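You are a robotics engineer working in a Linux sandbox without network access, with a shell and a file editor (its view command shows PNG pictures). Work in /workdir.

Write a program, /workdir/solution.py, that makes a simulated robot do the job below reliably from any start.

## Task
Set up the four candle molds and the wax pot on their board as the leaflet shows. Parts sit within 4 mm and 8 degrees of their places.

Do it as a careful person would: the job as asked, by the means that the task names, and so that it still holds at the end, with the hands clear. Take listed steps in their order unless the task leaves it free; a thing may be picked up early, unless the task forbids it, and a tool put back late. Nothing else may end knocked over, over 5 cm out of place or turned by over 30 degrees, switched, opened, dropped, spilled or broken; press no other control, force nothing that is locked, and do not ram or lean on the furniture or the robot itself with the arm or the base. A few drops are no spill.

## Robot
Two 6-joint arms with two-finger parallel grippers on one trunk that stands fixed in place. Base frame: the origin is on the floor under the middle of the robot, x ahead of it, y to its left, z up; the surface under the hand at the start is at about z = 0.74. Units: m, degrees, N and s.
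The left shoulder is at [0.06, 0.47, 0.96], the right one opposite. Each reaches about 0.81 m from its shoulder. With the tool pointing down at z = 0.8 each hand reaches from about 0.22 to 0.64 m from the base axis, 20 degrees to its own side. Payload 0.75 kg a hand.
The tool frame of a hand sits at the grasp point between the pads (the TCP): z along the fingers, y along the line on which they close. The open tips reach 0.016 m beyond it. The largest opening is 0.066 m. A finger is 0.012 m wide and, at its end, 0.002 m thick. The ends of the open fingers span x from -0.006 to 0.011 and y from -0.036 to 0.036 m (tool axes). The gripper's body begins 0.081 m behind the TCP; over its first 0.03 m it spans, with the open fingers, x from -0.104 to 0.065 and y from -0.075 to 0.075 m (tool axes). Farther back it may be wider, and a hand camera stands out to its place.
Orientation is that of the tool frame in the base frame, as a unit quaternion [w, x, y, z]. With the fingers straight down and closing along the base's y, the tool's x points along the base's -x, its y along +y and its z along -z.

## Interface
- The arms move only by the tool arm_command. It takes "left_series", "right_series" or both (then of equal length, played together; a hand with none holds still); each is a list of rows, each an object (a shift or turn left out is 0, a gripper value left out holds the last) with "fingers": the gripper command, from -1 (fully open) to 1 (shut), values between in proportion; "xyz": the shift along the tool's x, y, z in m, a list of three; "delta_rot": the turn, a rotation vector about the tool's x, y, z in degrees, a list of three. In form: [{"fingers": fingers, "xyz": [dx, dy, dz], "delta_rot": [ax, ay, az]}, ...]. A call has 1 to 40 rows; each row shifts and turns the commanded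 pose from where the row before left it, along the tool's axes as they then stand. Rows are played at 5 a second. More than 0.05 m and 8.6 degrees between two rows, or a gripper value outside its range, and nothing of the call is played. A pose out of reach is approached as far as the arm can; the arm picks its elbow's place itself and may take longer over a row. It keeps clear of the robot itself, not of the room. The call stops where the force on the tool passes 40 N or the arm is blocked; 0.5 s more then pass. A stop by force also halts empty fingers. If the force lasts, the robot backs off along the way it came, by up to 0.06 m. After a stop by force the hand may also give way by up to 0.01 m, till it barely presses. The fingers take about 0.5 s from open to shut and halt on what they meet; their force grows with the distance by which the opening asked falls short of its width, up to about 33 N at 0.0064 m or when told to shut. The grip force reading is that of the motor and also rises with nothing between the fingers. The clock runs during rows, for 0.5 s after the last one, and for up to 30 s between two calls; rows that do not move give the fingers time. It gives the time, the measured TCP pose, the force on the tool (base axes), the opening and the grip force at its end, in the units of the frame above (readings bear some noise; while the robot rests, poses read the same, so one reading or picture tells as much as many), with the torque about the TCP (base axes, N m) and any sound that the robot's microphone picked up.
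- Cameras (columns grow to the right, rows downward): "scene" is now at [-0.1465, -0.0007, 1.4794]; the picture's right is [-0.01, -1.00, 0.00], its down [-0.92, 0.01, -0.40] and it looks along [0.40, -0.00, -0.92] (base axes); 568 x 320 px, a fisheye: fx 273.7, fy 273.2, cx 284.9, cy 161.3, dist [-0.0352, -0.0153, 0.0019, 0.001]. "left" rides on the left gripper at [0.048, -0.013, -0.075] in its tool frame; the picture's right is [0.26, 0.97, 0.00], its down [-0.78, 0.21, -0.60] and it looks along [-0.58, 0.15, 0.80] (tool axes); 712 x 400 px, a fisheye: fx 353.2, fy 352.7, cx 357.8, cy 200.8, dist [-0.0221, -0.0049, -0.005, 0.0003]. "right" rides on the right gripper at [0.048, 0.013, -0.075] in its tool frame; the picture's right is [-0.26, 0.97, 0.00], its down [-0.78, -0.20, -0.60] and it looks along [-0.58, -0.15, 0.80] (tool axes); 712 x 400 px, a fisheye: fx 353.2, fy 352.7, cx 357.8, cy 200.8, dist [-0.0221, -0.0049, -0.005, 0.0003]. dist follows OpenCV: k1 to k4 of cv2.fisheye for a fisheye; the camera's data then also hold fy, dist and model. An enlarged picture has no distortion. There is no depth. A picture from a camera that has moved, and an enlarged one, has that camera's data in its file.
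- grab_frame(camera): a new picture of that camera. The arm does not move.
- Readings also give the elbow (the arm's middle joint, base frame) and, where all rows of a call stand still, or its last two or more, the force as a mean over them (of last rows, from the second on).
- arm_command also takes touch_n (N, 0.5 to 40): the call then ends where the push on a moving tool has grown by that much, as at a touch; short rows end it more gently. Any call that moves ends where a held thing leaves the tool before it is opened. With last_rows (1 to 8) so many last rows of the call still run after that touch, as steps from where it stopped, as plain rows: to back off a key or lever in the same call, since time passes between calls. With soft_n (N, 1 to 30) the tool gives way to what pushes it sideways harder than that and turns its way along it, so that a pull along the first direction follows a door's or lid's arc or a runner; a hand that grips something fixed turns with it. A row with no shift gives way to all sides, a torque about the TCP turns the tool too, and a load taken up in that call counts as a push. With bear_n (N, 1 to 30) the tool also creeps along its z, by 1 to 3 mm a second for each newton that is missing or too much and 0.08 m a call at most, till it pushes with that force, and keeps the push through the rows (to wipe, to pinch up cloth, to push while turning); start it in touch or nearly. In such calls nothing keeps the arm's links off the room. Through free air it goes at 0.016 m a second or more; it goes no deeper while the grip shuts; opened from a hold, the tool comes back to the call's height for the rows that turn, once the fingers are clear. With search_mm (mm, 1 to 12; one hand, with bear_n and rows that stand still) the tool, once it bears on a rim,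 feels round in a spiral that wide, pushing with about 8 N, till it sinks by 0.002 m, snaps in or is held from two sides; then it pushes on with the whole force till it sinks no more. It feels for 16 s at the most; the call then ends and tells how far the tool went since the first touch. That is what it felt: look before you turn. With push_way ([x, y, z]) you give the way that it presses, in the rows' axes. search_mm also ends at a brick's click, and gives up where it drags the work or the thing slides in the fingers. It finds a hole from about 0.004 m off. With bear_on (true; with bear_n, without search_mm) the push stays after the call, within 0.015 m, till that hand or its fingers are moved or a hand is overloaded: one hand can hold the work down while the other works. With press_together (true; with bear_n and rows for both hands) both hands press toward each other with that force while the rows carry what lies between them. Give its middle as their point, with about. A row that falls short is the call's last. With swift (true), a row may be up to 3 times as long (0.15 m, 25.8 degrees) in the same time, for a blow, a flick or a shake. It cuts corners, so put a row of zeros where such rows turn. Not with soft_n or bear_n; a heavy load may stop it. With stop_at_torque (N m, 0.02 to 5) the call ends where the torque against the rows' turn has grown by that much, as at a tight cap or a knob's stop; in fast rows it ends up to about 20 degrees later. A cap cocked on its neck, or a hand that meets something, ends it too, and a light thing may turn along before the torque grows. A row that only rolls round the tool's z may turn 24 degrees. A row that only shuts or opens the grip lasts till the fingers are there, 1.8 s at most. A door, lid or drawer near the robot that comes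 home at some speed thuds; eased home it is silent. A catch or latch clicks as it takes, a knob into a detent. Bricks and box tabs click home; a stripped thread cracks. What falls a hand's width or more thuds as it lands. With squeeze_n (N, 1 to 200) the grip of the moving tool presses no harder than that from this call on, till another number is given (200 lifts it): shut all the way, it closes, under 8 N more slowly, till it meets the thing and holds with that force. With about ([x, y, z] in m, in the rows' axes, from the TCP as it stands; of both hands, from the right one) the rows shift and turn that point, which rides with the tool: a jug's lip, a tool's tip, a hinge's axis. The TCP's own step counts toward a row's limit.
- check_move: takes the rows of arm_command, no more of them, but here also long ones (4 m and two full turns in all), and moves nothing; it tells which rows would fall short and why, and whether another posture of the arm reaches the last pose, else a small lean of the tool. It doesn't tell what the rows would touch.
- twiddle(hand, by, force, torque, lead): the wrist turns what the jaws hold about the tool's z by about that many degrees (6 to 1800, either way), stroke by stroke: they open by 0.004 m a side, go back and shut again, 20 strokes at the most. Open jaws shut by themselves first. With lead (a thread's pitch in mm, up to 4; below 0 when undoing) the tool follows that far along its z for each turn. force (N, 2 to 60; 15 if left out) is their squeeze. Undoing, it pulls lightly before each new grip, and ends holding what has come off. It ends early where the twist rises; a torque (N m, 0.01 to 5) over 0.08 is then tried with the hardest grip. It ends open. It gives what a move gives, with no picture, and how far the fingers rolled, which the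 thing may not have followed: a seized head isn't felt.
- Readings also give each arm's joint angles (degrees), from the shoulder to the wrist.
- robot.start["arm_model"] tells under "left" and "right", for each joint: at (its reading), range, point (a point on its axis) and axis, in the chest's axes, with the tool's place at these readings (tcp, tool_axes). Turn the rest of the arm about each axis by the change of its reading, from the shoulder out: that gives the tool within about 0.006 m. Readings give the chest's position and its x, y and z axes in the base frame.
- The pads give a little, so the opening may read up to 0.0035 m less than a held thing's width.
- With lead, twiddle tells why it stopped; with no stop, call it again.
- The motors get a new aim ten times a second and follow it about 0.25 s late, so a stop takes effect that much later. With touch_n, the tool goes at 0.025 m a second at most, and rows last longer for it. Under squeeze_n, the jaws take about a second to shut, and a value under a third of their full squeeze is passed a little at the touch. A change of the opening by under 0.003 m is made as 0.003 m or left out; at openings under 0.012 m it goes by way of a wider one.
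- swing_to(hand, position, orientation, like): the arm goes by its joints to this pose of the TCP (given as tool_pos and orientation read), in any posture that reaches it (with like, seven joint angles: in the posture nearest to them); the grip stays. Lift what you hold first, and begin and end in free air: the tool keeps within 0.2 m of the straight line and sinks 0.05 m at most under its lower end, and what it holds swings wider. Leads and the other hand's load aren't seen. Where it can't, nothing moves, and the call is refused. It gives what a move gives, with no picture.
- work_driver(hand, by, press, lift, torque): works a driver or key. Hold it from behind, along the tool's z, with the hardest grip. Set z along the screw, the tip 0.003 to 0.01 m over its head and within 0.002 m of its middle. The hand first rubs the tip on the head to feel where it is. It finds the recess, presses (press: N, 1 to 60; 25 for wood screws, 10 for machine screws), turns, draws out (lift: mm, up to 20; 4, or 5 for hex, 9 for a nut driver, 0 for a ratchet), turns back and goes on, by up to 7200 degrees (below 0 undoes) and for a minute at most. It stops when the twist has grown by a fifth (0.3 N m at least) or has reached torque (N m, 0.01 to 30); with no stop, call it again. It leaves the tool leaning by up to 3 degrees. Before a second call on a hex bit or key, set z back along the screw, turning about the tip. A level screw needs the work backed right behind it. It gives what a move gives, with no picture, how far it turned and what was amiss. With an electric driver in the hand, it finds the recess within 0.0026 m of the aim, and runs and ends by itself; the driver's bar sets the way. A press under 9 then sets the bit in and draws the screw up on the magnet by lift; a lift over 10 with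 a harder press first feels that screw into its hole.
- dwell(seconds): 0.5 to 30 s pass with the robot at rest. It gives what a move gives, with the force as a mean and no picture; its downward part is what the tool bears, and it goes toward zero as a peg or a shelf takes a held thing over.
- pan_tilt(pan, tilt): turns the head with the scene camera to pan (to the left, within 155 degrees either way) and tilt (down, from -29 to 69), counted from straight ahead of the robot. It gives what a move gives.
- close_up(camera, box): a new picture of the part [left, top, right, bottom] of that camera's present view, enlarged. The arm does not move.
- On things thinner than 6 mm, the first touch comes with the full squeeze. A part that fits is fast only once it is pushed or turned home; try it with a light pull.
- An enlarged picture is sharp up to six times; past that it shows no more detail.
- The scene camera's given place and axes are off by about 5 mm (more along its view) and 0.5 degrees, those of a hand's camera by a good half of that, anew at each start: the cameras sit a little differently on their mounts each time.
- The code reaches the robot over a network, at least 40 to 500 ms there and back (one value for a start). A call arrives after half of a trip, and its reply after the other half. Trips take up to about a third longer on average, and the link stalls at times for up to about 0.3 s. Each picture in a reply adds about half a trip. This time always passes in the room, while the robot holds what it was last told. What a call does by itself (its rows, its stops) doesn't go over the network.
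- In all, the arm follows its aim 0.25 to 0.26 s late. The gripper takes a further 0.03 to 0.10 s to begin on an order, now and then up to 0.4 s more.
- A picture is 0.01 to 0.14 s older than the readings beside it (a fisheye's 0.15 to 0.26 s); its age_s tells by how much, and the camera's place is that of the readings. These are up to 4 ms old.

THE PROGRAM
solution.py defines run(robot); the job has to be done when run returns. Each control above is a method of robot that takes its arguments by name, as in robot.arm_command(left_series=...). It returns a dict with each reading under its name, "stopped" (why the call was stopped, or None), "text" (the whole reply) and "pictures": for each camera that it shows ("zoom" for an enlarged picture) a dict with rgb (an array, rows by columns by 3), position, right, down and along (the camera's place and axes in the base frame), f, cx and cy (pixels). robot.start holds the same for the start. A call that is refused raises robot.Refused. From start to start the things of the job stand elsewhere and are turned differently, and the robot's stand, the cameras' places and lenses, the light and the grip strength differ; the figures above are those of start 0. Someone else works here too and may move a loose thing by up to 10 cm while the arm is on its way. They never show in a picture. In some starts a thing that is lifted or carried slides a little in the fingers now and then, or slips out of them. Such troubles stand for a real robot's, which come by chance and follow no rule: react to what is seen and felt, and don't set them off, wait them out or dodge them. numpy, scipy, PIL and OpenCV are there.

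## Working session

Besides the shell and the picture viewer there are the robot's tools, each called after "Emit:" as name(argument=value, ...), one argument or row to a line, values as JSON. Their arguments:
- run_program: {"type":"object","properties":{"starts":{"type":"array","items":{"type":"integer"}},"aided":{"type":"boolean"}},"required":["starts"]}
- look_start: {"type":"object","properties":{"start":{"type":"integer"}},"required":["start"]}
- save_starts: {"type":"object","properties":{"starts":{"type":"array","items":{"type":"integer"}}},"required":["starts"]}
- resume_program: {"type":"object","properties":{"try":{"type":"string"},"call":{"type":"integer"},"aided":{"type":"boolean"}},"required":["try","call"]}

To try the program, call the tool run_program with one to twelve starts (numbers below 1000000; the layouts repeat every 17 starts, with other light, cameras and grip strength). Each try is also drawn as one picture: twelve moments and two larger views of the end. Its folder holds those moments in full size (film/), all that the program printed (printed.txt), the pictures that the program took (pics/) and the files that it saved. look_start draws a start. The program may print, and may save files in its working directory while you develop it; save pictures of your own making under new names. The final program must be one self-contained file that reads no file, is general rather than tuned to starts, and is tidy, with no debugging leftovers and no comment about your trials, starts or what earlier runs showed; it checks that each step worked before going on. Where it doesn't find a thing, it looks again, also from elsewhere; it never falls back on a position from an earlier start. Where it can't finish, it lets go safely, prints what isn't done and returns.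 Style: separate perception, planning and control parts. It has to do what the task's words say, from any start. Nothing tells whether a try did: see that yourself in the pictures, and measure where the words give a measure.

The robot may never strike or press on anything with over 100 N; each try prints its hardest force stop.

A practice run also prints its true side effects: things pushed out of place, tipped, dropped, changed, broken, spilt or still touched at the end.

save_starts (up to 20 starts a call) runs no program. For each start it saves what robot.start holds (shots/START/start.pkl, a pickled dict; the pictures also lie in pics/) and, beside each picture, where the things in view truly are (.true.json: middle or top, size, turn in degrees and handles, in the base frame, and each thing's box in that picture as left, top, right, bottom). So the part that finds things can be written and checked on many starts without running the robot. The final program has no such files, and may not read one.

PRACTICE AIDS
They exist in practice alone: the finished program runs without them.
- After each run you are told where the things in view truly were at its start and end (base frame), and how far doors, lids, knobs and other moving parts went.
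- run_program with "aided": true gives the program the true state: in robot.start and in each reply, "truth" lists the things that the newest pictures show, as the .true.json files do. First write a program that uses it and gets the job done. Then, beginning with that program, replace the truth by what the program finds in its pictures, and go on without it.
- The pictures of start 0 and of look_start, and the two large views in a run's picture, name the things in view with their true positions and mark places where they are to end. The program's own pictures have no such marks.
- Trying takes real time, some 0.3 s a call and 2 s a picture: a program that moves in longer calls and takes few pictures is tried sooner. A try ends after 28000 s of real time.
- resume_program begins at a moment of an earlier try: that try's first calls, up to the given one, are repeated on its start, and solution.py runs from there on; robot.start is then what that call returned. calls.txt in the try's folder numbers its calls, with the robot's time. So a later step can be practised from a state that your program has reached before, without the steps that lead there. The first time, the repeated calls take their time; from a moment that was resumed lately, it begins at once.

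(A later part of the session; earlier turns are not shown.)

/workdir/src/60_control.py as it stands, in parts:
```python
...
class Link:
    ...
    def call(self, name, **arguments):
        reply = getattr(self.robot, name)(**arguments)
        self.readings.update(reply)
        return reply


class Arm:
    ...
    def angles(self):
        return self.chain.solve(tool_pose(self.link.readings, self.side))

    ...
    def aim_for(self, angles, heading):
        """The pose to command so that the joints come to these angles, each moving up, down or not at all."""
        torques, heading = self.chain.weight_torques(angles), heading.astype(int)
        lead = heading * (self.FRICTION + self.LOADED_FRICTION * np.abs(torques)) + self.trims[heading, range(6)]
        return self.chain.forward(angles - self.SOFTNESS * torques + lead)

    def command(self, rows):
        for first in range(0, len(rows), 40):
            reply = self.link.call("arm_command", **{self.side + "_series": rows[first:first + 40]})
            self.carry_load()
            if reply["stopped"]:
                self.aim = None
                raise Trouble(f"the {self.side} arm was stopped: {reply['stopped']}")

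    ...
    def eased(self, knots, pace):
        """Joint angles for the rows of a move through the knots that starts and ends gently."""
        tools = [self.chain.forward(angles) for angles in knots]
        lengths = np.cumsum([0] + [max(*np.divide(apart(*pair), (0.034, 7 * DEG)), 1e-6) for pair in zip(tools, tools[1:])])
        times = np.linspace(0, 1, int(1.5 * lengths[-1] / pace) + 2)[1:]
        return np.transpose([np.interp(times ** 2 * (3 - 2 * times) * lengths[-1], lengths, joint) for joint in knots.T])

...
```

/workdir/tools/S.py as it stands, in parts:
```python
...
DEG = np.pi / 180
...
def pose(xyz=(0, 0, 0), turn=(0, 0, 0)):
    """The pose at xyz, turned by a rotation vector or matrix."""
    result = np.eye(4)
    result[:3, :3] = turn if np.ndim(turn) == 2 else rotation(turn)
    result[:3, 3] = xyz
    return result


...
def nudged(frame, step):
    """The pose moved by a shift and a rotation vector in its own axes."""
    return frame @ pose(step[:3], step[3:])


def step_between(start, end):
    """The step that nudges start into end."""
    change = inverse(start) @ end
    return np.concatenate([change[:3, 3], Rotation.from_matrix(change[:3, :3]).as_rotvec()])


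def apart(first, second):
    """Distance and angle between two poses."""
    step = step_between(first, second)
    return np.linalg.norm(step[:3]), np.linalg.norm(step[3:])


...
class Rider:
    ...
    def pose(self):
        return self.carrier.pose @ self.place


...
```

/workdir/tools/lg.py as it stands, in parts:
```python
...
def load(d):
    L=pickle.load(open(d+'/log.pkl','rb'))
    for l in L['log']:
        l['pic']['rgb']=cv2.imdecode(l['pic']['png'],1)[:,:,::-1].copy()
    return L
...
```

```bash
cd /workdir; cat src/50_plan.py
```

```text
# ======================================================================================================================
# Planning
# ======================================================================================================================

STAND_OFF = 40 * MM
HOVER = 14 * MM
LIFT = 35 * MM


def backed(tool, distance):
    return tool @ pose((0, 0, -distance))


def posture_cost(angles):
    """How awkward postures are; infinite where they are out of reach or too near a limit."""
    _, lift, elbow, roll, bend, spin = np.moveaxis(angles / DEG, -1, 0)
    allowed = ((np.abs(lift) < 67) & (elbow > 21) & (elbow < 160) & (np.abs(roll) < 130) & (bend > 25) & (bend < 120)
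               & (np.abs(spin) < 165))
    strains = ((45 - elbow) / 12, (elbow - 130) / 15, (bend - 100) / 10, (50 - bend) / 12, np.abs(roll) / 60,
               (np.abs(spin) - 110) / 35)
    return np.where(allowed, sum(np.maximum(strain, 0) ** 2 for strain in strains), np.inf)


def clearance(tool, width, cloud):
    """How far a hand stays from the points of a cloud; below zero if it would touch them or the table."""
    hand = hand_shape(round(width, 3))
    if carry(tool, hand.corners)[:, 2].min() < TABLE_Z:
        return -1.0
    points = carry(inverse(tool), cloud)
    points = points[(np.abs(points - (-0.02, 0, -0.11)) < (0.13, 0.12, 0.17)).all(axis=1)]
    return hand.distance(points).min(initial=0.04)


def blind_cost(kind, grip):
    """How badly the hand's camera sees the foot of a part that is held so."""
    x, _, z = inverse(grip.tool)[:3, 3] - (0.048, 0, -0.075)
    angle = np.arctan2(-x, z) / DEG
    return (max(0, 10 - angle) / 4) ** 2 + (max(0, angle - 24) / 6) ** 2 * (kind.shape.size[2] > 0.06)


@dataclass(eq=False)
class Stance:
    """An arm that holds a part at a pose with a grip."""
    arm: "Arm"
    grip: Grip
    where: np.ndarray
    cost: float

    def tool(self):
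        return self.where @ self.grip.tool


@dataclass(eq=False)
class Plan:
    """How a part is taken and put down; with a meeting, which stances pass it from hand to hand in between."""
    take: Stance
    put: Stance
    meeting: tuple = ()
    arrives: bool = True


class Stances:
    """The ways in which an arm can hold a part at a pose, or one that looks alike, and lift it by some height."""

    def __init__(self, arm, kind, where, lift, cloud, extras=0.0):
        self.arm, self.kind, self.cloud, self.poses, self.lift, self.best = arm, kind, cloud, kind.alike(where), lift, {}
        tools = self.poses[None] @ np.array([grip.tool for grip in kind.grips])[:, None]
        costs = [posture_cost(arm.calibration.solve(at)) for at in (tools, raised(tools, lift), backed(tools, STAND_OFF))]
        leans = np.arccos(np.clip(-tools[..., 2, 2], -1, 1))
        self.costs = np.mean(costs, axis=0) + (leans / (25 * DEG)) ** 2 + np.reshape(extras, (-1, 1))
        self.bounds = self.costs.min(axis=1)

    def with_grip(self, index):
        """The best stance with one of the kind's grips that keeps the hand clear of other things."""
        if index not in self.best:
            grip = self.kind.grips[index]
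            best = Stance(self.arm, grip, None, np.inf)
            for i in np.argsort(self.costs[index]):
                if self.costs[index, i] >= best.cost:
                    break
                tool = self.poses[i] @ grip.tool
                gap = min(clearance(tool, grip.opening, self.cloud), clearance(tool, grip.width, self.cloud),
                          clearance(backed(tool, STAND_OFF), grip.opening, self.cloud) - 6 * MM)
                cost = self.costs[index, i] + (max(0, 12 * MM - gap) / (4 * MM)) ** 2
                if gap > 1.5 * MM and cost < best.cost:
                    best = Stance(self.arm, grip, self.poses[i], cost)
            self.best[index] = best
        return self.best[index]

    def all(self):
        return sorted((stance for stance in map(self.with_grip, range(len(self.bounds))) if stance.cost < np.inf),
                      key=lambda stance: stance.cost + stance.grip.cost)


def same_grip(takes, puts):
    """The cheapest cost and pair of stances of one arm that share a grip."""
    best = np.inf, None, None
    bounds = takes.bounds + puts.bounds + [grip.cost for grip in takes.kind.grips]
    for index in np.argsort(bounds):
        if bounds[index] >= best[0]:
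            break
        take, put = takes.with_grip(index), puts.with_grip(index)
        best = min(best, (take.cost + put.cost + take.grip.cost, take, put), key=lambda option: option[0])
    return best


class Planner:
    def __init__(self, scene, arms):
        self.scene, self.arms = scene, arms

    def next_place(self, places):
        """The open place of the leaflet's earliest unfinished step that lies farthest off, or None."""
        still_open = [place for place in places if place not in self.scene.placed]
        return max((place for place in still_open if place.kind is still_open[0].kind),
                   key=lambda place: round(self.scene.seat(place)[0, 3] / 0.03), default=None)

    def part_for(self, place, places):
        """Of the loose parts of a kind, the one that stands as far left among them as the place among the open ones."""
        parts = sorted(self.scene.loose(place.kind), key=lambda part: part.pose[1, 3])
        if not parts:
            raise Trouble(f"no {place.kind.name} is to be seen")
        others = [other for other in places if other.kind is place.kind and other not in self.scene.placed]
        rank = sum(self.scene.seat(other)[1, 3] < self.scene.seat(place)[1, 3] - 0.01 for other in others)
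        return parts[min(rank, len(parts) - 1)]

    def plan(self, part, place):
        kind, cloud = part.kind, self.scene.cloud(without=part)
        blind = [blind_cost(kind, grip) for grip in kind.grips]
        takes = [Stances(arm, kind, part.pose, LIFT, cloud) for arm in self.arms]
        puts = [Stances(arm, kind, self.scene.seat(place), max(place.gates) + HOVER, cloud, blind) for arm in self.arms]
        cost, take, put = min(map(same_grip, takes, puts), key=lambda option: option[0])
        options = [(cost, Plan(take, put))]
        if cost > 14:
            options.append(self.by_table(part, takes, puts, cloud) if kind.stands else self.by_air(kind, takes, puts))
        cost, plan = min(options, key=lambda option: option[0])
        if cost == np.inf:
            raise Trouble(f"no hand can bring the {kind.name} to its place")
        return plan

    def by_table(self, part, takes, puts, cloud):
        """The cost of moving a part by way of a free spot on the table, and the plan for getting it there."""
        kind, best = part.kind, (np.inf, None)
        standing = np.array([thing.pose[:2, 3] for thing in self.scene.things()] + self.scene.vacated)
        table = ConvexHull(standing).equations
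        spots = np.array(list(itertools.product(np.arange(0.26, 0.7, 0.015), np.arange(-0.2, 0.21, 0.015))))
        spots = spots[(spots @ table[:, :2].T + table[:, 2] < 0).all(axis=1)]
        room = KDTree(cloud[:, :2]).query(spots)[0] - np.linalg.norm(kind.shape.corners[:, :2], axis=1).max()
        awkward = sum(np.linalg.norm(spots - arm.chain.shoulder[:2], axis=1) ** 2 for arm in self.arms)
        awkward = np.where(room > 8 * MM, awkward + 3 * np.maximum(0, 0.03 - room), np.inf)
        for _ in range(6):
            if awkward.min(initial=np.inf) == np.inf:
                break
            spot = spots[awkward.argmin()]
            awkward[np.linalg.norm(spots - spot, axis=1) < 0.05] = np.inf
            for yaw in np.arange(0, 360 / kind.folds, 30) * DEG if kind.folds else (0,):
                there = [Stances(arm, kind, upright(*spot, TABLE_Z, yaw), LIFT, cloud) for arm in self.arms]
                cost, take, put = min(map(same_grip, takes, there), key=lambda option: option[0])
                cost += 6 + min(same_grip(*pair)[0] for pair in zip(there, puts)) if cost < best[0] else np.inf
                if cost < best[0]:
                    best = cost, Plan(take, put, arrives=False)
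        return best

    def by_air(self, kind, takes, puts):
        """The cost and plan of passing a part from one hand to the other."""
        pairs = [(take.cost + take.grip.cost + put.cost + put.grip.cost + 10, take, put)
                 for first, second in zip(takes, puts[::-1]) for take, put in itertools.product(first.all(), second.all())]
        best = np.inf, None
        for cost, take, put in sorted(pairs, key=lambda pair: pair[0]):
            if cost >= best[0]:
                break
            for turn in kind.alike(np.eye(4))[::1 if kind.folds else 4]:
                if hands_apart(take.grip, put.grip, turn):
                    extra, where = meeting_pose(take, put, turn)
                    if cost + extra < best[0]:
                        meeting = Stance(take.arm, take.grip, where, 0), Stance(put.arm, put.grip, where @ turn, 0)
                        best = cost + extra, Plan(take, put, meeting)
        return best

    def route(self, arm, goal, others=()):
        """The sections of a path in joint angles to the goal's, as low as it can be while it clears all things."""
        start = arm.angles()
        cloud = np.vstack([self.scene.cloud(without=arm.load), *others])
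        lowest = min(arm.tool(angles)[2, 3] for angles in (start, goal))
        best = -np.inf, None
        for level in lowest + np.arange(0, 0.3, 0.03):
            up, down = climb(arm, start, level), climb(arm, goal, level)
            across = np.linspace(up[-1], down[-1], int(np.abs(down[-1] - up[-1]).max() / (2 * DEG)) + 2)
            gap = np.inf
            for angles in across:
                gap = min(gap, loaded_clearance(arm, angles, cloud))
                if gap <= best[0]:
                    break
            if gap > best[0]:
                best = gap, (up[1:], across[1:], down[-2::-1])
            if gap > 22 * MM:
                break
        return best[1]

    def calibration_posture(self, arm, tried):
        """A posture for seeing the board from well above it, about which the arm's calibration knows least."""
        board, cloud, options = self.scene.board, self.scene.cloud(), []
        for along, yaw, tilt, roll, height in itertools.product((-0.14, 0, 0.12), range(-135, 136, 45), (-25, 0, 25),
                                                                (-20, 0, 20), (0.17, 0.22)):
            tool = pose(turn=(0, 0, yaw * DEG)) @ DOWN @ pose(turn=(roll * DEG, tilt * DEG, 0))
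            sight = tool[:3, :3] @ (-0.3, 0, 0.95)
            eye = carry(board.pose, (along, 0, BOARD_TOP * MM)) + sight * height / sight[2]
            tool[:3, 3] = eye - tool[:3, :3] @ arm.mount[:3, 3]
            angles = arm.calibration.solve(tool)
            if posture_cost(angles) < 3 and all(np.abs(angles - other).max() > 10 * DEG for other in tried):
                doubt = np.linalg.norm(arm.calibration.deviations(angles) / spread(1, 0.3))
                options.append((doubt if tried else -abs(tilt) - abs(roll) - abs(yaw) / 3 + 1000 * height, angles))
        for _, angles in sorted(options, key=lambda option: -option[0]):
            if clearance(raised(arm.tool(angles), -20 * MM), WIDEST, cloud) > 30 * MM:
                return angles
        raise Trouble(f"the {arm.side} hand can't get a view of the board")


def hands_apart(giving, taking, turn):
    """Whether two hands have room on a part, the taker's grip being turned about the part's axis."""
    relative = inverse(giving.tool) @ turn @ taking.tool
    giver, taker = hand_shape(round(giving.opening, 3)), hand_shape(round(taking.opening, 3))
    return (relative[2, 2] < np.cos(45 * DEG) and giver.distance(carry(relative, taker.skin)).min() > 7 * MM
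            and taker.distance(carry(inverse(relative), giver.skin)).min() > 7 * MM)


MEETING_POSES = np.array([pose((x, y, z), (0, 0, yaw * DEG)) @ pose(turn=(0, tilt * DEG, 0)) for x, y, z, yaw, tilt in
                          itertools.product((0.33, 0.4), (-0.08, 0, 0.08), (0.9,), range(0, 360, 20), (-20, 0, 20))])


def meeting_pose(take, put, turn):
    """The cost and pose of a part in the air at which both arms hold it most easily, each from its own side."""
    costs, sides = 0, 0
    for arm, grip in ((take.arm, take.grip.tool), (put.arm, turn @ put.grip.tool)):
        tools = MEETING_POSES @ grip
        costs = costs + sum(posture_cost(arm.calibration.solve(at)) for at in (tools, backed(tools, 2 * STAND_OFF))) / 2
        sides = sides + backed(tools, arm.chain.hand)[:, 1, 3] * np.sign(arm.chain.shoulder[1])
    costs = np.where(sides > 0.15, costs, np.inf) + (1 - MEETING_POSES[:, 2, 2]) * 10
    return costs.min(), MEETING_POSES[costs.argmin()]


def climb(arm, angles, level):
    """Joint angles on the way up to a height of the tool: straight up as far as the arm reaches, then by its shoulder."""
    tool, path = arm.tool(angles), [angles]
    rise = max(0.0, level - tool[2, 3])
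    for height in np.linspace(0, rise, int(np.ceil(rise / 0.02 - 1e-6)) + 1)[1:]:
        straight = arm.angles_for(raised(tool, height))
        if posture_cost(straight) == np.inf:
            swing = (level - arm.tool(path[-1])[2, 3]) / np.linalg.norm(tool[:2, 3] - arm.chain.shoulder[:2])
            return np.array(path + [path[-1] - (0, swing, 0, 0, 0, 0)])
        path.append(straight)


def loaded_clearance(arm, angles, cloud):
    """How far the hand and its load stay from the points of a cloud and from the table."""
    tool = arm.tool(angles)
    gap = min(clearance(tool, max(arm.width(), arm.opening), cloud), tool[2, 3] - TABLE_Z - 0.02)
    if arm.load:
        load = Thing(arm.load.kind, tool @ arm.hold)
        near = cloud[(np.abs(cloud - load.middle()) < 0.1).all(axis=1)]
        gap = min(gap, load.distance(near).min(initial=1), load.corners()[:, 2].min() - TABLE_Z)
    return gap
```

```bash
cd /workdir; cat src/60_control.py src/70_job.py; cat tools/dbg.py tools/build.py
```

```text
# ======================================================================================================================
# Control
# ======================================================================================================================


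class Link:
    """The robot, with its newest readings."""

    def __init__(self, robot):
        self.robot, self.readings, self.Refused = robot, dict(robot.start), robot.Refused

    def call(self, name, **arguments):
        reply = getattr(self.robot, name)(**arguments)
        self.readings.update(reply)
        return reply


class Arm:
    """Moves a soft arm to given joint readings by aiming past its sag and friction, and works its fingers."""
    SOFTNESS = np.array([0.13, 0.132, 0.15, 0.6, 0.5, 0.5]) * DEG       # per newton metre
    FRICTION = np.array([0.1, 0.1, 0.1, 0.18, 0.18, 0.2]) * DEG
    LOADED_FRICTION = np.array([0, 0.1, 0.085, 0.1, 0.1, 0]) * DEG      # per newton metre
    SLIGHTEST = np.array([0.015, 0.02, 0.03, 0.05, 0.05, 0.1]) * DEG

    def __init__(self, link, side):
        self.link, self.side, self.chain = link, side, Chain(link.readings, side)
        self.mount = inverse(tool_pose(link.readings, side)) @ camera_pose(link.readings["pictures"][side])
        self.calibration, self.correction = Calibration(self.chain), np.eye(4)
        self.aim, self.trims, self.opening = None, np.zeros((3, 6)), WIDEST
        self.load = self.hold = None

    def angles(self):
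        return self.chain.solve(tool_pose(self.link.readings, self.side))

    def width(self):
        return max(0.0, self.link.readings[self.side + "_width"])

    def tool(self, angles=None):
        """Where the tool truly is, now or at some joint readings."""
        return self.correction @ self.calibration.forward(self.angles() if angles is None else angles)

    def angles_for(self, tool):
        return self.calibration.solve(inverse(self.correction) @ tool)

    def correct(self, tool):
        """Takes in where a picture shows the tool to be; this holds for postures near the present one."""
        self.correction = tool @ inverse(self.calibration.forward(self.angles()))
        self.carry_load()

    def carry_load(self):
        if self.load:
            self.load.pose = self.tool() @ self.hold

    def aim_for(self, angles, heading):
        """The pose to command so that the joints come to these angles, each moving up, down or not at all."""
        torques, heading = self.chain.weight_torques(angles), heading.astype(int)
        lead = heading * (self.FRICTION + self.LOADED_FRICTION * np.abs(torques)) + self.trims[heading, range(6)]
        return self.chain.forward(angles - self.SOFTNESS * torques + lead)

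    def command(self, rows):
        for first in range(0, len(rows), 40):
            reply = self.link.call("arm_command", **{self.side + "_series": rows[first:first + 40]})
            self.carry_load()
            if reply["stopped"]:
                self.aim = None
                raise Trouble(f"the {self.side} arm was stopped: {reply['stopped']}")

    def play(self, aims):
        """Commands the poses one after another. Rows are steps, so the aim is first set to a known pose if need be."""
        if self.aim is None:
            self.aim = self.aim_for(self.angles(), np.zeros(6))
            x, y, z, w = Rotation.from_matrix(self.aim[:3, :3]).as_quat().tolist()
            self.link.call("swing_to", hand=self.side, position=self.aim[:3, 3].tolist(), orientation=[w, x, y, z],
                           like=self.link.readings[self.side + "_joint angles"])
        rows = []
        for aim in aims:
            for left in range(int(max(np.divide(apart(self.aim, aim), (0.049, 8.5 * DEG)))) + 1, 0, -1):
                step = step_between(self.aim, aim) / left
                rows.append({"xyz": step[:3].tolist(), "delta_rot": (step[3:] / DEG).tolist()})
                self.aim = nudged(self.aim, step)
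        self.command(rows)

    def eased(self, knots, pace):
        """Joint angles for the rows of a move through the knots that starts and ends gently."""
        tools = [self.chain.forward(angles) for angles in knots]
        lengths = np.cumsum([0] + [max(*np.divide(apart(*pair), (0.034, 7 * DEG)), 1e-6) for pair in zip(tools, tools[1:])])
        times = np.linspace(0, 1, int(1.5 * lengths[-1] / pace) + 2)[1:]
        return np.transpose([np.interp(times ** 2 * (3 - 2 * times) * lengths[-1], lengths, joint) for joint in knots.T])

    def follow(self, sections, pace=1.0, free=True):
        """Moves through sections of joint angles. In free air it learns from how far each joint ends off."""
        path = [self.angles()]
        for section in sections:
            if len(section):
                path.extend(self.eased(np.vstack([path[-1], section]), pace))
        headings, reached = np.zeros((len(path), 6)), path[0]
        for i, angles in enumerate(path[1:], 1):
            moves = np.abs(angles - reached) > self.SLIGHTEST
            headings[i], reached = np.where(moves, np.sign(angles - reached), headings[i - 1]), np.where(moves, angles, reached)
        aims = [self.aim_for(angles, heading) for angles, heading in zip(path[1:], headings[1:])]
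        self.play(aims + aims[-1:] * 2 + [self.aim_for(path[-1], np.zeros(6))])
        if free:
            moved = np.flatnonzero(headings[-1])
            self.trims[headings[-1, moved].astype(int), moved] += 0.5 * np.clip(path[-1] - self.angles(), -0.3 * DEG, 0.3 * DEG)[moved]

    def move(self, tool, pace=0.5, free=True):
        """Moves the tool on a straight line."""
        start = self.tool()
        step = step_between(start, tool)
        shares = np.linspace(0, 1, int(np.linalg.norm(step[:3]) / 0.01) + 2)[1:]
        path = np.array([self.angles_for(nudged(start, step * share)) for share in shares])
        if not (np.isfinite(path).all() and (path > self.chain.low).all() and (path < self.chain.high).all()):
            raise Trouble(f"the {self.side} arm doesn't reach there")
        self.follow([path], pace, free)

    def miss(self, tool, point):
        """How far the hand is from a pose, mainly by the level distance at a point of the tool's frame."""
        now = self.tool()
        return np.linalg.norm(np.r_[(carry(now, point) - carry(tool, point)) * (1, 1, 0.4), 0.02 * apart(now, tool)[1]])

    def settle(self, tool, point, tolerance):
        for _ in range(6):
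            if self.miss(tool, point) > tolerance:
                self.move(tool)

    def set_fingers(self, opening):
        if opening != self.opening:
            self.opening = opening
            self.command([{"fingers": 1 - 2 * opening / WIDEST}])
# ======================================================================================================================
# The job
# ======================================================================================================================

PARKED = np.array([-21, -18.5, 115.5, 0, 83, -21]) * DEG


class Job:
    def __init__(self, robot):
        self.link, self.scene, self.places = Link(robot), Scene(), leaflet_steps()
        self.arms = [Arm(self.link, side) for side in ("left", "right")]
        self.eyes, self.planner = Eyes(self.link, self.scene), Planner(self.scene, self.arms)

    def run(self):
        for arm in self.arms:
            arm.follow([np.linspace(arm.angles(), PARKED, 30)[1:]])
            self.eyes.find_mount(arm)
        self.eyes.survey()
        self.scene.vacated = [thing.pose[:2, 3] for thing in self.scene.things()]
        for arm in self.arms[::-1]:
            self.calibrate(arm)
        while place := self.planner.next_place(self.places):
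            self.fill(place)
        for arm in self.arms:
            self.park(arm)

    def travel(self, arm, angles, others=()):
        arm.follow(self.planner.route(arm, angles, others), 0.6 if arm.load else 1.0)

    def park(self, arm):
        if np.abs(arm.angles() - PARKED).max() > 5 * DEG:
            self.travel(arm, PARKED)

    def go(self, arm, tool, others=()):
        """Brings a hand to a pose over the top of everything, with the other hand out of the way unless it is given."""
        for other in self.arms:
            if other is not arm and not others:
                self.park(other)
        arm.correction = np.eye(4)
        angles = arm.angles_for(tool)
        if not np.isfinite(angles).all():
            raise Trouble(f"the {arm.side} arm doesn't reach there")
        self.travel(arm, angles, others)

    def calibrate(self, arm):
        tried = []
        while len(arm.calibration.samples) < 5:
            if len(tried) == 10:
                raise Trouble(f"the {arm.side} camera doesn't find the board")
            tried.append(self.planner.calibration_posture(arm, tried))
            self.go(arm, arm.tool(tried[-1]))
            self.eyes.calibrate(arm)

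    def fill(self, place):
        while place not in self.scene.placed:
            part = self.planner.part_for(place, self.places)
            plan = self.planner.plan(part, place)
            self.take(plan.take, part)
            if plan.meeting:
                self.hand_over(*plan.meeting)
            if plan.arrives:
                self.insert(plan.put, place)
            else:
                self.set_aside(plan.put)

    def close_on(self, arm, grip, part):
        """Goes in from the stand-off and shuts the fingers on the part."""
        tool = part.pose @ grip.tool
        arm.settle(backed(tool, STAND_OFF / 2), FINGER_TIP, 1.2 * MM)
        arm.move(tool, 0.3)
        arm.settle(tool, FINGER_TIP, 0.8 * MM)
        arm.set_fingers(0.0)
        if not -4.5 * MM < arm.width() - grip.width < 2.5 * MM:
            raise Trouble(f"the fingers missed the {part.kind.name}")
        hold = inverse(arm.tool()) @ part.pose
        arm.load, arm.hold = part, shifted(hold, (0, -(hold @ grip.tool)[1, 3], 0))

    def take(self, stance, part):
        arm, part.pose = stance.arm, stance.where
        arm.set_fingers(stance.grip.opening)
        self.go(arm, backed(stance.tool(), STAND_OFF))
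        self.eyes.find_part(arm, part, 0.05 if part.kind.stands else 1.5)
        self.close_on(arm, stance.grip, part)
        arm.move(raised(arm.tool(), LIFT), 0.25, free=False)
        self.eyes.check_load(arm)

    def let_go(self, arm, grip):
        arm.load = None
        arm.set_fingers(grip.opening)
        arm.move(backed(arm.tool(), STAND_OFF), 0.4)

    def hand_over(self, giving, taking):
        giver, taker, part = giving.arm, taking.arm, giving.arm.load
        self.go(giver, giving.where @ inverse(giver.hold))
        self.eyes.check_load(giver)
        part.pose = part.pose @ inverse(giving.where) @ taking.where
        giver.hold = inverse(giver.tool()) @ part.pose
        taker.set_fingers(taking.grip.opening)
        self.go(taker, backed(part.pose @ taking.grip.tool, STAND_OFF),
                [carry(giver.tool(), hand_shape(round(giving.grip.opening, 3)).skin)])
        self.eyes.find_part(taker, part, 1.5)
        self.close_on(taker, taking.grip, part)
        self.let_go(giver, giving.grip)
        giver.move(backed(giver.tool(), STAND_OFF))
        self.travel(giver, PARKED, [carry(taker.tool(), hand_shape(round(taking.grip.opening, 3)).skin)])
        self.eyes.check_load(taker)

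    def set_aside(self, stance):
        arm = stance.arm
        self.go(arm, raised(stance.where, HOVER) @ inverse(arm.hold))
        self.eyes.check_load(arm)
        self.lower(arm, raised(stance.where, -3 * MM), 3 * MM)
        arm.load.pose = upright(*arm.load.pose[:2, 3], TABLE_Z, yaw_of(arm.load.pose))
        self.let_go(arm, stance.grip)

    def lower(self, arm, goal, stride):
        """Lowers the load to a pose in strides; tells whether it got there, or met something on the way."""
        top = arm.load.pose[2, 3] - goal[2, 3]
        for height in np.linspace(top, 0, int(max(top, 0) / stride) + 2)[1:]:
            arm.move(raised(goal, height) @ inverse(arm.hold), 0.2, free=False)
            if arm.load.pose[2, 3] - goal[2, 3] > height + 2 * MM:
                return False
        return True

    def aim_at(self, place, seat, guides):
        """The seat, moved sideways as far as the guiding parts are off their own places."""
        offsets = [np.zeros(3)] * (not guides)
        for guide in guides:
            top = (0, 0, guide.kind.shape.size[2])
            offsets.append(carry(self.scene.placed[guide].pose, top) - carry(self.scene.seat(guide), top))
        return shifted(seat, np.mean(offsets, axis=0) * (1, 1, 0))

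    def insert(self, stance, place):
        arm, seat, part = stance.arm, stance.where, stance.arm.load
        gates = sorted(place.gates, reverse=True)
        self.go(arm, raised(seat, gates[0] + HOVER) @ inverse(arm.hold))
        for gate, below in zip(gates, gates[1:] + [None]):
            guides = [self.scene.placed[guide] for guide in place.gates[gate]]
            for attempt in range(4):
                for _ in range(3):
                    self.eyes.watch(arm, raised(seat, gate)[:3, 3], guides)
                    goal = self.aim_at(place, seat, place.gates[gate])
                    tool, foot = raised(goal, gate + 3 * MM) @ inverse(arm.hold), arm.hold[:3, 3]
                    near = arm.miss(tool, foot) < 2 * MM
                    arm.settle(tool, foot, 0.35 * MM if near else 1.2 * MM)
                    if near:
                        break
                if self.lower(arm, raised(goal, max(0, gate - 4 * MM)), 8 * MM):
                    break
                arm.move(raised(arm.tool(), 5 * MM), free=False)
            else:
                raise Trouble(f"the {part.kind.name} doesn't go in")
            self.lower(arm, raised(goal if below else seat, below + 3 * MM if below else -1.5 * MM), 12 * MM)
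        self.eyes.watch(arm, seat[:3, 3], [])
        self.let_go(arm, stance.grip)
        self.eyes.watch(arm, seat[:3, 3], [part])
        self.scene.others.remove(part)
        self.scene.placed[place] = part


def run(robot):
    Job(robot).run()
# ---- debug harness ----
import pickle, io, os, time, traceback, sys
np.set_printoptions(precision=2, suppress=True, linewidth=220)
class DBG:
    out=None; n=0; k=0; job=None; truth={}; depth=0; log=[]; sight=[]; dir='.'; cpu=0; snap=True
def tr(*a):
    J=DBG.job
    DBG.out.write('%4d %6.1f '%(DBG.n,J.link.readings.get('t',0) if J else 0)+'  '*DBG.depth+' '.join(str(x) for x in a)+'\n'); DBG.out.flush()
def mm(v): return '('+' '.join('%.1f'%(x*1e3) for x in np.ravel(v))+')'
def dg(v): return '('+' '.join('%.1f'%(x/DEG) for x in np.ravel(v))+')'
def _names():
    N={}
    for k,v in list(globals().items()):
        if isinstance(v,Kind):
            N[id(v)]=('K',k); N[id(v.shape)]=('S',k)
            for i,g in enumerate(v.grips): N[id(g)]=('G',k,i)
    return N
class _P(pickle.Pickler):
    def persistent_id(s,o):
        if o is s.robot: return ('R',)
        if o is s.robot.Refused: return ('X',)
        if isinstance(o,View): return ('N',)
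        if isinstance(o,Place): return ('P',[i for i,p in enumerate(DBG.job.places) if p is o][0]) if any(p is o for p in DBG.job.places) else None
        return s.N.get(id(o))
class _U(pickle.Unpickler):
    def persistent_load(s,p):
        g=globals()
        return {'R':lambda:s.robot,'X':lambda:s.robot.Refused,'N':lambda:None,'K':lambda:g[p[1]],'S':lambda:g[p[1]].shape,'G':lambda:g[p[1]].grips[p[2]],'P':lambda:s.places[p[1]]}[p[0]]()
    def find_class(s,m,n): return globals()[n] if n in globals() and isinstance(globals()[n],type) and not m.startswith(('numpy','scipy')) else super().find_class(m,n)
def freeze(obj):
    J=DBG.job; f=io.BytesIO(); p=_P(f); p.robot=J.link.robot; p.N=_names()
    keep=J.link.readings; J.link.readings={k:v for k,v in keep.items() if k not in('pictures','truth','text')}
    import types
    m=sys.modules.get(Job.__module__)
    if m is None or getattr(m,'Job',None) is not Job:
        m=types.ModuleType(Job.__module__) if m is None else m; sys.modules[Job.__module__]=m
        for k,v in globals().items():
            if isinstance(v,type): setattr(m,k,v)
    try: p.dump(obj)
    finally: J.link.readings=keep
    return f.getvalue()
def thaw(b,robot):
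    u=_U(io.BytesIO(b)); u.robot=robot; u.places=leaflet_steps(); return u.load()
_call=Link.call
def call(self,name,**a):
    r=_call(self,name,**a); DBG.n+=1
    if r.get('truth'):
        for t in r['truth']: DBG.truth[t['name'],t.get('id',tuple(np.round(t['centre'],2)))]=t
        DBG.last=r['truth']
    e={k:v for k,v in r.items() if k!='pictures'}
    e['pictures']={c:{**{k:v for k,v in p.items() if k!='rgb'},'png':cv2.imencode('.png',p['rgb'][:,:,::-1])[1] if not os.path.isdir('pics') else None} for c,p in (r.get('pictures') or {}).items()}
    DBG.log.append((name,a,e))
    if r.get('stopped'): tr('STOPPED',r['stopped'])
    if 'heard' in r.get('text','') or 'sound' in r.get('text',''): tr('SOUND',[l for l in r['text'].split('\n') if 'heard' in l or 'sound' in l])
    return r
Link.call=call
_si=Sighting.__init__
def si(self,*a,**k): _si(self,*a,**k); DBG.sight.append(self)
Sighting.__init__=si
def overlay(sightings,gamma=0.7,scale=1,raw=False):
    view=sightings[0].view
    im=(255*(view.rgb/255).clip(0,1)**gamma).astype(np.uint8)
    if scale!=1: im=cv2.resize(im,None,fx=scale,fy=scale,interpolation=cv2.INTER_CUBIC)
    for s in ([] if raw else sightings):
        s.pick_edges(most=1500)
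        if len(s.points)==0: continue
        s.measure(4)
        ok=((np.abs(s.offsets)<max(1.2,0.3*MM*s.scale()))&(s.weights>0.3)).any(axis=1)
        for p,o in zip(s.pixels,ok): cv2.circle(im,tuple((((p+0.5)*scale-0.5)*16).astype(int)),20,(0,255,255) if o else (255,0,255),-1,cv2.LINE_AA,4)
    return im
TN={'board':'mold board','wide panel':'side panel','narrow panel':'side panel','collar':'clamp collar','bridge':'long bridge'}
def true_board():
    for t in getattr(DBG,'last',[]):
        if t['name']=='mold board': DBG.tb=t
    t=getattr(DBG,'tb',None)
    if t is None: return None
    y=t['yaw']*DEG; y+=np.pi*round((yaw_of(DBG.job.scene.board.pose)-y)/np.pi)
    return upright(*t['centre'][:2],TABLE_Z,y)
def vs_truth(thing):
    B=true_board()
    if B is None: return ''
    W=B@inverse(DBG.job.scene.board.pose); P=W@thing.pose
    c=carry(P,thing.shape.middle)
    ts=[t for t in DBG.last if t['name']==TN.get(thing.kind.name,thing.kind.name)]
    if not ts: return ''
    t=min(ts,key=lambda t:np.linalg.norm(np.array(t['centre'])-c))
    e=B[:3,:3].T@(c-np.array(t['centre']))
    return 'ERR %s yaw %.1f tilt %.1f/%s'%(mm(e),wrapped(yaw_of(P)-t['yaw']*DEG,np.pi/2)/DEG if thing.kind.folds else 0,lean_of(P)/DEG,t.get('tilt'))
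def inb(p):
    r=inverse(DBG.job.scene.board.pose)@p
    return mm(r[:3,3])+dg([np.arctan2(r[0,2],r[2,2]),np.arctan2(r[1,2],r[2,2]),yaw_of(r)])
def wrap_eye(name):
    f=getattr(Eyes,name)
    def g(self,*a,**k):
        DBG.sight=[]; n0=DBG.n
        if DBG.snap:
            os.makedirs('snap',exist_ok=True); open('snap/%04d_%s.pkl'%(n0+1,name),'wb').write(freeze((DBG.job,a,k)))
        arm=a[0] if a and isinstance(a[0],Arm) else None
        before=arm.tool() if arm else None; hold=arm.hold if arm and arm.load else None; t0=time.process_time(); res='RAISED'
        try:
            res=f(self,*a,**k); return res
        finally:
            dt=time.process_time()-t0
            if arm is None:
                for t in DBG.job.scene.things():
                    if t is not None: tr('  ',t.kind.name,mm(t.pose[:3,3]),dg([yaw_of(t.pose),lean_of(t.pose)]),vs_truth(t))
                DBG.sight=[Sighting(v,self.head,t,DBG.job.scene.things()) for v in dict.fromkeys(s.view for s in DBG.sight) for t in DBG.job.scene.things() if t is not None]
            ss=list(DBG.sight); txt=[]
            if arm:
                for s in ss:
                    th=s.thing
                    if th is DBG.job.scene.board or not isinstance(th,Thing): txt.append('b%.2f/%d'%(s.support(),len(s.points)))
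                    elif th is arm.load:
                        txt.append('L%.2f/%d'%(s.support(),len(s.points)))
                        if hold is not None:
                            d=step_between(hold,arm.hold); txt.append('dh'+mm(d[:3])+dg(d[3:]))
                        txt+=['@'+inb(th.pose),vs_truth(th)]
                    else: txt+=['| %s %.2f/%d'%(th.kind.name[:6],s.support(),len(s.points)),'@'+inb(th.pose),vs_truth(th)]
                d=step_between(before,arm.tool())
                tr(name.upper(),arm.side[0],'dT'+mm(before[:3,:3]@d[:3])+'%.1f'%(np.linalg.norm(d[3:])/DEG),*txt,'%.1fs'%dt,'' if res!='RAISED' else res)
            for i,v in enumerate(dict.fromkeys(s.view for s in ss)):
                os.makedirs('ov',exist_ok=True)
                cv2.imwrite('ov/%04d_%s.jpg'%(n0+1+i,name),overlay([s for s in ss if s.view is v])[:,:,::-1],[1,92])
    setattr(Eyes,name,g)
for _n in ('survey','find_mount','calibrate','find_part','check_load','watch'): wrap_eye(_n)
def wrap(cls,name,pre=None,post=None):
    f=getattr(cls,name)
    def g(self,*a,**k):
        if pre: tr(name,pre(self,*a,**k))
        n0=DBG.n; DBG.depth+=bool(pre)
        try: r=f(self,*a,**k)
        finally: DBG.depth-=bool(pre)
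        if post:
            m=post(self,r,DBG.n-n0,*a,**k)
            if m is not None: tr(name,m)
        return r
    setattr(cls,name,g)
def sdesc(st):
    T=st.tool();q=st.arm.calibration.solve(T)/DEG
    return '%s lean%.0f c%.1f w%.0f q%s'%(st.arm.side[0],np.arccos(-T[2,2])/DEG,st.cost,st.grip.width*1e3,q.round().astype(int))
def frc(arm): return 'F'+str(np.array(arm.link.readings[arm.side+'_wrist_force']).round(0).astype(int))
def _fill(s,place):
    if DBG.snap:
        os.makedirs('snap',exist_ok=True); open('snap/%04d_fill.pkl'%DBG.n,'wb').write(freeze(DBG.job))
    return '%s %s'%(place.kind.name,mm(place.seat[:3,3]))
wrap(Job,'fill',_fill)
wrap(Job,'take',lambda s,st,p:sdesc(st)); wrap(Job,'insert',lambda s,st,p:sdesc(st)); wrap(Job,'set_aside',lambda s,st:sdesc(st)); wrap(Job,'hand_over',lambda s,a,b:sdesc(a)+' -> '+sdesc(b))
wrap(Job,'lower',None,lambda s,r,n,arm,goal,*a,**k:'%s n%d off%s @%s %s'%(r,n,mm(arm.load.pose[:3,3]-goal[:3,3]),inb(arm.load.pose),frc(arm)))
wrap(Arm,'settle',None,lambda s,r,n,tool,point,tol:'n%d off%s %.1f %s'%(n,mm(carry(s.tool(),point)-carry(tool,point)),apart(s.tool(),tool)[1]/DEG,frc(s)))
wrap(Arm,'set_fingers',None,lambda s,r,n,o:'%.1f -> %.1f g%.1f %s'%(o*1e3,s.width()*1e3,s.link.readings[s.side+'_gripper_force'],frc(s)) if n else None)
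def run(robot):
    DBG.out=open('trace.txt','w'); t0=time.process_time()
    try:
        if RESUME:
            DBG.job=thaw(RESUME[1],robot); DBG.n=RESUME[0]; DBG.job.link.readings.update(robot.start); DBG.job.work()
        else:
            DBG.job=Job(robot); DBG.last=robot.start.get('truth') or []; DBG.job.run()
    except BaseException as e:
        tr(traceback.format_exc()); print('EXC',repr(e))
    finally:
        print('placed',len(DBG.job.scene.placed),'calls',DBG.n,'t',DBG.job.link.readings.get('t'),'cpu',round(time.process_time()-t0))
        pickle.dump(DBG.log,open('calls.pkl','wb'))
RESUME=None
import glob,sys
def build(out,extra=()):
    parts=[open(f).read().strip('\n') for f in sorted(glob.glob('/workdir/src/[0-9]*.py'))+list(extra)]
    open(out,'w').write('\n\n\n'.join(parts)+'\n')
if __name__=='__main__':
    build('/workdir/tools/S.py')
    if len(sys.argv)>1: build('/workdir/solution.py',[] if sys.argv[1]=='final' else sys.argv[1:])
```

```bash
cd /workdir; python3 - <<'E'
import json,pickle
d=json.load(open(sorted(__import__('glob').glob('shots/0/pics/*scene*.true.json'))[0]))
print(type(d)); 
for t in (d if isinstance(d,list) else d.get('things',d))[:16]: print({k:v for k,v in t.items() if k!='box'})
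L=pickle.load(open('runs/014_start17/calls.pkl','rb'))
n,a,e=L[30]
print(n,{k:v for k,v in e.items() if k not in('pictures','truth')})
E
cat tools/exp9.py; cat tools/t28.py | head -60
```

```text
<class 'dict'>
{'name': 'mold board', 'centre': [0.508, 0.045, 0.757], 'size': [0.4, 0.1, 0.034], 'yaw': -84.0, 'tilt': 0, 'foot_top_z': [0.74, 0.774]}
{'name': 'floor seal', 'centre': [0.369, 0.117, 0.748], 'size': [0.049, 0.049, 0.016], 'yaw': -171.0, 'tilt': 0, 'foot_top_z': [0.74, 0.756]}
{'name': 'side panel', 'centre': [0.502, 0.432, 0.794], 'size': [0.059, 0.004, 0.1], 'yaw': 2.0, 'tilt': 0, 'foot_top_z': [0.744, 0.844]}
{'name': 'side panel', 'centre': [0.503, 0.39, 0.794], 'size': [0.049, 0.004, 0.1], 'yaw': 2.0, 'tilt': 0, 'foot_top_z': [0.744, 0.844]}
{'name': 'side panel', 'centre': [0.504, 0.348, 0.794], 'size': [0.059, 0.004, 0.1], 'yaw': 2.0, 'tilt': 0, 'foot_top_z': [0.744, 0.844]}
{'name': 'side panel', 'centre': [0.506, 0.306, 0.794], 'size': [0.049, 0.004, 0.1], 'yaw': 2.0, 'tilt': 0, 'foot_top_z': [0.744, 0.844]}
{'name': 'clamp collar', 'centre': [0.291, 0.22, 0.752], 'size': [0.069, 0.069, 0.024], 'yaw': -100.0, 'tilt': 0, 'foot_top_z': [0.74, 0.764]}
{'name': 'long bridge', 'centre': [0.449, 0.535, 0.749], 'size': [0.08, 0.016, 0.018], 'yaw': -179.0, 'tilt': 0, 'foot_top_z': [0.74, 0.758]}
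{'name': 'long wick pin', 'centre': [0.291, 0.44, 0.801], 'size': [0.014, 0.014, 0.115], 'yaw': -110.0, 'tilt': 1, 'foot_top_z': [0.744, 0.859]}
{'name': 'votive mold', 'centre': [0.384, -0.289, 0.765], 'size': [0.046, 0.046, 0.05], 'yaw': 55.0, 'tilt': 0, 'foot_top_z': [0.74, 0.79]}
{'name': 'short wick pin', 'centre': [0.364, -0.109, 0.78], 'size': [0.034, 0.034, 0.08], 'yaw': -2.0, 'tilt': 0, 'foot_top_z': [0.74, 0.82]}
{'name': 'wick bar', 'centre': [0.318, -0.229, 0.749], 'size': [0.058, 0.016, 0.018], 'yaw': -96.0, 'tilt': 0, 'foot_top_z': [0.74, 0.758]}
{'name': 'votive mold', 'centre': [0.528, -0.323, 0.765], 'size': [0.046, 0.046, 0.05], 'yaw': -150.0, 'tilt': 0, 'foot_top_z': [0.74, 0.79]}
{'name': 'short wick pin', 'centre': [0.289, -0.152, 0.78], 'size': [0.034, 0.034, 0.08], 'yaw': -134.0, 'tilt': 0, 'foot_top_z': [0.74, 0.82]}
{'name': 'wick bar', 'centre': [0.425, -0.409, 0.749], 'size': [0.058, 0.016, 0.018], 'yaw': -49.0, 'tilt': 0, 'foot_top_z': [0.74, 0.758]}
{'name': 'votive mold', 'centre': [0.489, -0.219, 0.765], 'size': [0.046, 0.046, 0.05], 'yaw': 165.0, 'tilt': 0, 'foot_top_z': [0.74, 0.79]}
arm_command {'stopped': None, 'text': "t: 94.6\nleft_tool_pos: [0.4243, 0.1636, 0.9037]\nleft_orientation: [-0.081, 0.893, -0.347, 0.274]\nleft_wrist_force: [0.7, -0.7, 0.0]\nleft_moment: [0.01, 0.01, 0.0]\nleft_width: 0.066\nleft_gripper_force: 0.0\nleft_joint angles: [49.3, 15.8, 0.0, 106.8, -37.8, 38.7, -147.2]\nleft_elbow: [0.1511, 0.3649, 1.232]\nright_tool_pos: [0.3018, -0.5627, 1.029]\nright_orientation: [0.002, 0.002, 1.0, 0.0]\nright_wrist_force: [-0.1, 0.9, -0.4]\nright_moment: [0.0, -0.01, -0.01]\nright_width: 0.066\nright_gripper_force: 0.1\nright_joint angles: [-21.1, -18.7, 0.0, 115.3, 0.1, 83.3, -20.9]\nright_elbow: [0.0231, -0.456, 1.263]\nleft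 joints allow a turn about the tool's z of: [20.0, -320.0]\nchest position: [-0.0002, 0.0001, 0.9601]\nchest axes: [[1.0, 0.0, 0.0], [0.0, 1.0, 0.0], [0.0, 0.0, 1.0]]\nhead pan, tilt: [-0.1, 50.0]", 't': 94.6, 'left_tool_pos': [0.4243, 0.1636, 0.9037], 'left_orientation': [-0.081, 0.893, -0.347, 0.274], 'left_wrist_force': [0.7, -0.7, 0.0], 'left_moment': [0.01, 0.01, 0.0], 'left_width': 0.066, 'left_gripper_force': 0.0, 'left_joint angles': [49.3, 15.8, 0.0, 106.8, -37.8, 38.7, -147.2], 'left_elbow': [0.1511, 0.3649, 1.232], 'right_tool_pos': [0.3018, -0.5627, 1.029], 'right_orientation': [0.002, 0.002, 1.0, 0.0], 'right_wrist_force': [-0.1, 0.9, -0.4], 'right_moment': [0.0, -0.01, -0.01], 'right_width': 0.066, 'right_gripper_force': 0.1, 'right_joint angles': [-21.1, -18.7, 0.0, 115.3, 0.1, 83.3, -20.9], 'right_elbow': [0.0231, -0.456, 1.263], "left joints allow a turn about the tool's z of": [20.0, -320.0], 'chest position': [-0.0002, 0.0001, 0.9601], 'chest axes': [[1.0, 0.0, 0.0], [0.0, 1.0, 0.0], [0.0, 0.0, 1.0]], 'head pan, tilt': [-0.1, 50.0]}
import pickle,os
def run(robot):
    st=int(os.getcwd().split('start')[-1])
    link=Link(robot);arm=Arm(link,'left');o=Arm(link,'right');log=[];c=arm.chain
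    o.follow([np.linspace(o.angles(),PARKED,30)[1:]])
    T0=shifted(DOWN,{17:(0.5,0.17,0.93),34:(0.42,0.25,0.95),51:(0.55,0.12,0.93)}[st])
    arm.follow([np.linspace(arm.angles(),c.solve(T0),30)[1:]])
    rng=np.random.default_rng(1);foot=(0,0,0.1)
    S=dict(bias=np.zeros(6),head=np.zeros(6))
    def move(T,al,rec,beta,dith,hold):
        q0=arm.angles();q1=c.solve(T);g=c.weight_torques(q1);band=arm.FRICTION+arm.LOADED_FRICTION*abs(g)
        path=arm.eased(np.array([q0,q1]),0.3)
        h=np.where(abs(q1-q0)>arm.SLIGHTEST,np.sign(q1-q0),0 if rec else S['head']);S['head']=h
        base=lambda q:q-arm.SOFTNESS*g+S['bias']
        us=[base(q)+al*h*band for q in path]
        if dith: us+=[base(q1)+h*band*a for a in dith]
        us+=[base(q1)+al*h*band]*(hold if not dith else 0)
        if rec: us+=[base(q1)]
        arm.play([c.forward(u) for u in us])
        S['bias']=S['bias']+beta*np.clip(q1-arm.angles(),-0.5*DEG,0.5*DEG)
        return carry(c.forward(arm.angles()),foot)-carry(T,foot),h,arm.angles()-q1
    C={'A':(1,1,0,0,2),'B':(1,0,0.5,0,2),'C':(0,0,1.0,0,4),'D':(1,1,0.5,(-1,-1,.85,.85,-.7,-.7,.5,.5,-.3,-.3),0),'E':(0.6,1,0.5,0,4),'F':(0.6,0,0.7,0,4)}
    try:
        for k,p in C.items():
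            S['bias']=np.zeros(6)
            for trial in range(7):
                T=shifted(T0,np.r_[rng.uniform(-10,10,2),0]*MM);E=[]
                move(shifted(T,np.r_[rng.uniform(-1.5,1.5,2),11]*MM),*p)
                for i in range(4): E.append(move(T,*p))
                for i in range(1,4): E.append(move(raised(T,-3*i*MM),*p))
                log.append((k,E))
    finally: pickle.dump((log,T0),open('log.pkl','wb'))
from ba import *
import sys,glob
np.set_printoptions(precision=2,linewidth=250)
A={}
for d in sorted(glob.glob('../runs/%s_*/log.pkl'%sys.argv[1])):
    log,T0=pickle.load(open(d,'rb'));rad=unit(T0[:3,3]*(1,1,0)-(0.06,0.47,0));tan=np.cross((0,0,1),rad)
    for k in dict.fromkeys(l[0] for l in log):
        E=np.array([[m[0] for m in l[1]] for l in log if l[0]==k][1:])*1e3@np.array([rad,tan,(0,0,1)]).T
        A.setdefault(k,[]).append(E)
for k,E in A.items():
    R=np.sqrt((np.vstack(E)**2).mean(0));print(k,'rad',R[:,0],'tan',R[:,1],'z',R[:,2])
if len(sys.argv)>2:
  for d in sorted(glob.glob('../runs/%s_*/log.pkl'%sys.argv[1])):
    log,T0=pickle.load(open(d,'rb'))
    for k in sys.argv[2]:
        H=np.array([m[1] for l in log if l[0]==k for m in l[1]]);Q=np.array([m[2] for l in log if l[0]==k for m in l[1]])/DEG
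        print(k,' | '.join(' '.join('%5.2f±%.2f'%(Q[H[:,j]==h,j].mean(),Q[H[:,j]==h,j].std()) if (H[:,j]==h).any() else '-' for h in(-1,1)) for j in range(5)))
```

```bash
cd /workdir; python3 - <<'E'
p='src/60_control.py';s=open(p).read()
a=s.index('    def play(self, aims):');b=s.index('    def eased(')
s=s[:a]+'''    def take_aim(self):
        """Sets the commanded pose, which no reading tells, to a known one where the arm is."""
        aim = self.aim_for(self.angles(), np.zeros(6))
        position, (x, y, z, w) = aim[:3, 3].round(3), Rotation.from_matrix(aim[:3, :3]).as_quat().round(3).tolist()
        self.link.call("swing_to", hand=self.side, position=position.tolist(), orientation=[w, x, y, z],
                       like=self.link.readings[self.side + "_joint angles"])
        self.aim = pose(position, Rotation.from_quat([x, y, z, w]).as_matrix())

    def play(self, aims):
        """Commands the poses one after another, in steps that are rounded as the robot takes them."""
        if self.aim is None:
            self.take_aim()
        rows = []
        for aim in aims:
            for left in range(int(max(np.divide(apart(self.aim, aim), (0.049, 8.5 * DEG)))) + 1, 0, -1):
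                step = step_between(self.aim, aim) / left
                shift, turn = step[:3].round(4), (step[3:] / DEG).round(2)
                rows.append({"xyz": shift.tolist(), "delta_rot": turn.tolist()})
                self.aim = nudged(self.aim, np.r_[shift, turn * DEG])
        self.command(rows)

'''+s[b:]
open(p,'w').write(s)
p='tools/exp9.py';s=open(p).read()
s=s.replace("51:(0.55,0.12,0.93)","51:(0.4,0.0,0.9),68:(0.33,0.35,0.86)")
s=s.replace("C={'A':(1,1,0,0,2),","C={'A':(1,1,0,0,2),'G':(1,1,0.4,0,2),")
open(p,'w').write(s)
E
cd tools; python3 build.py exp9.py
```

```text
(no output)
```

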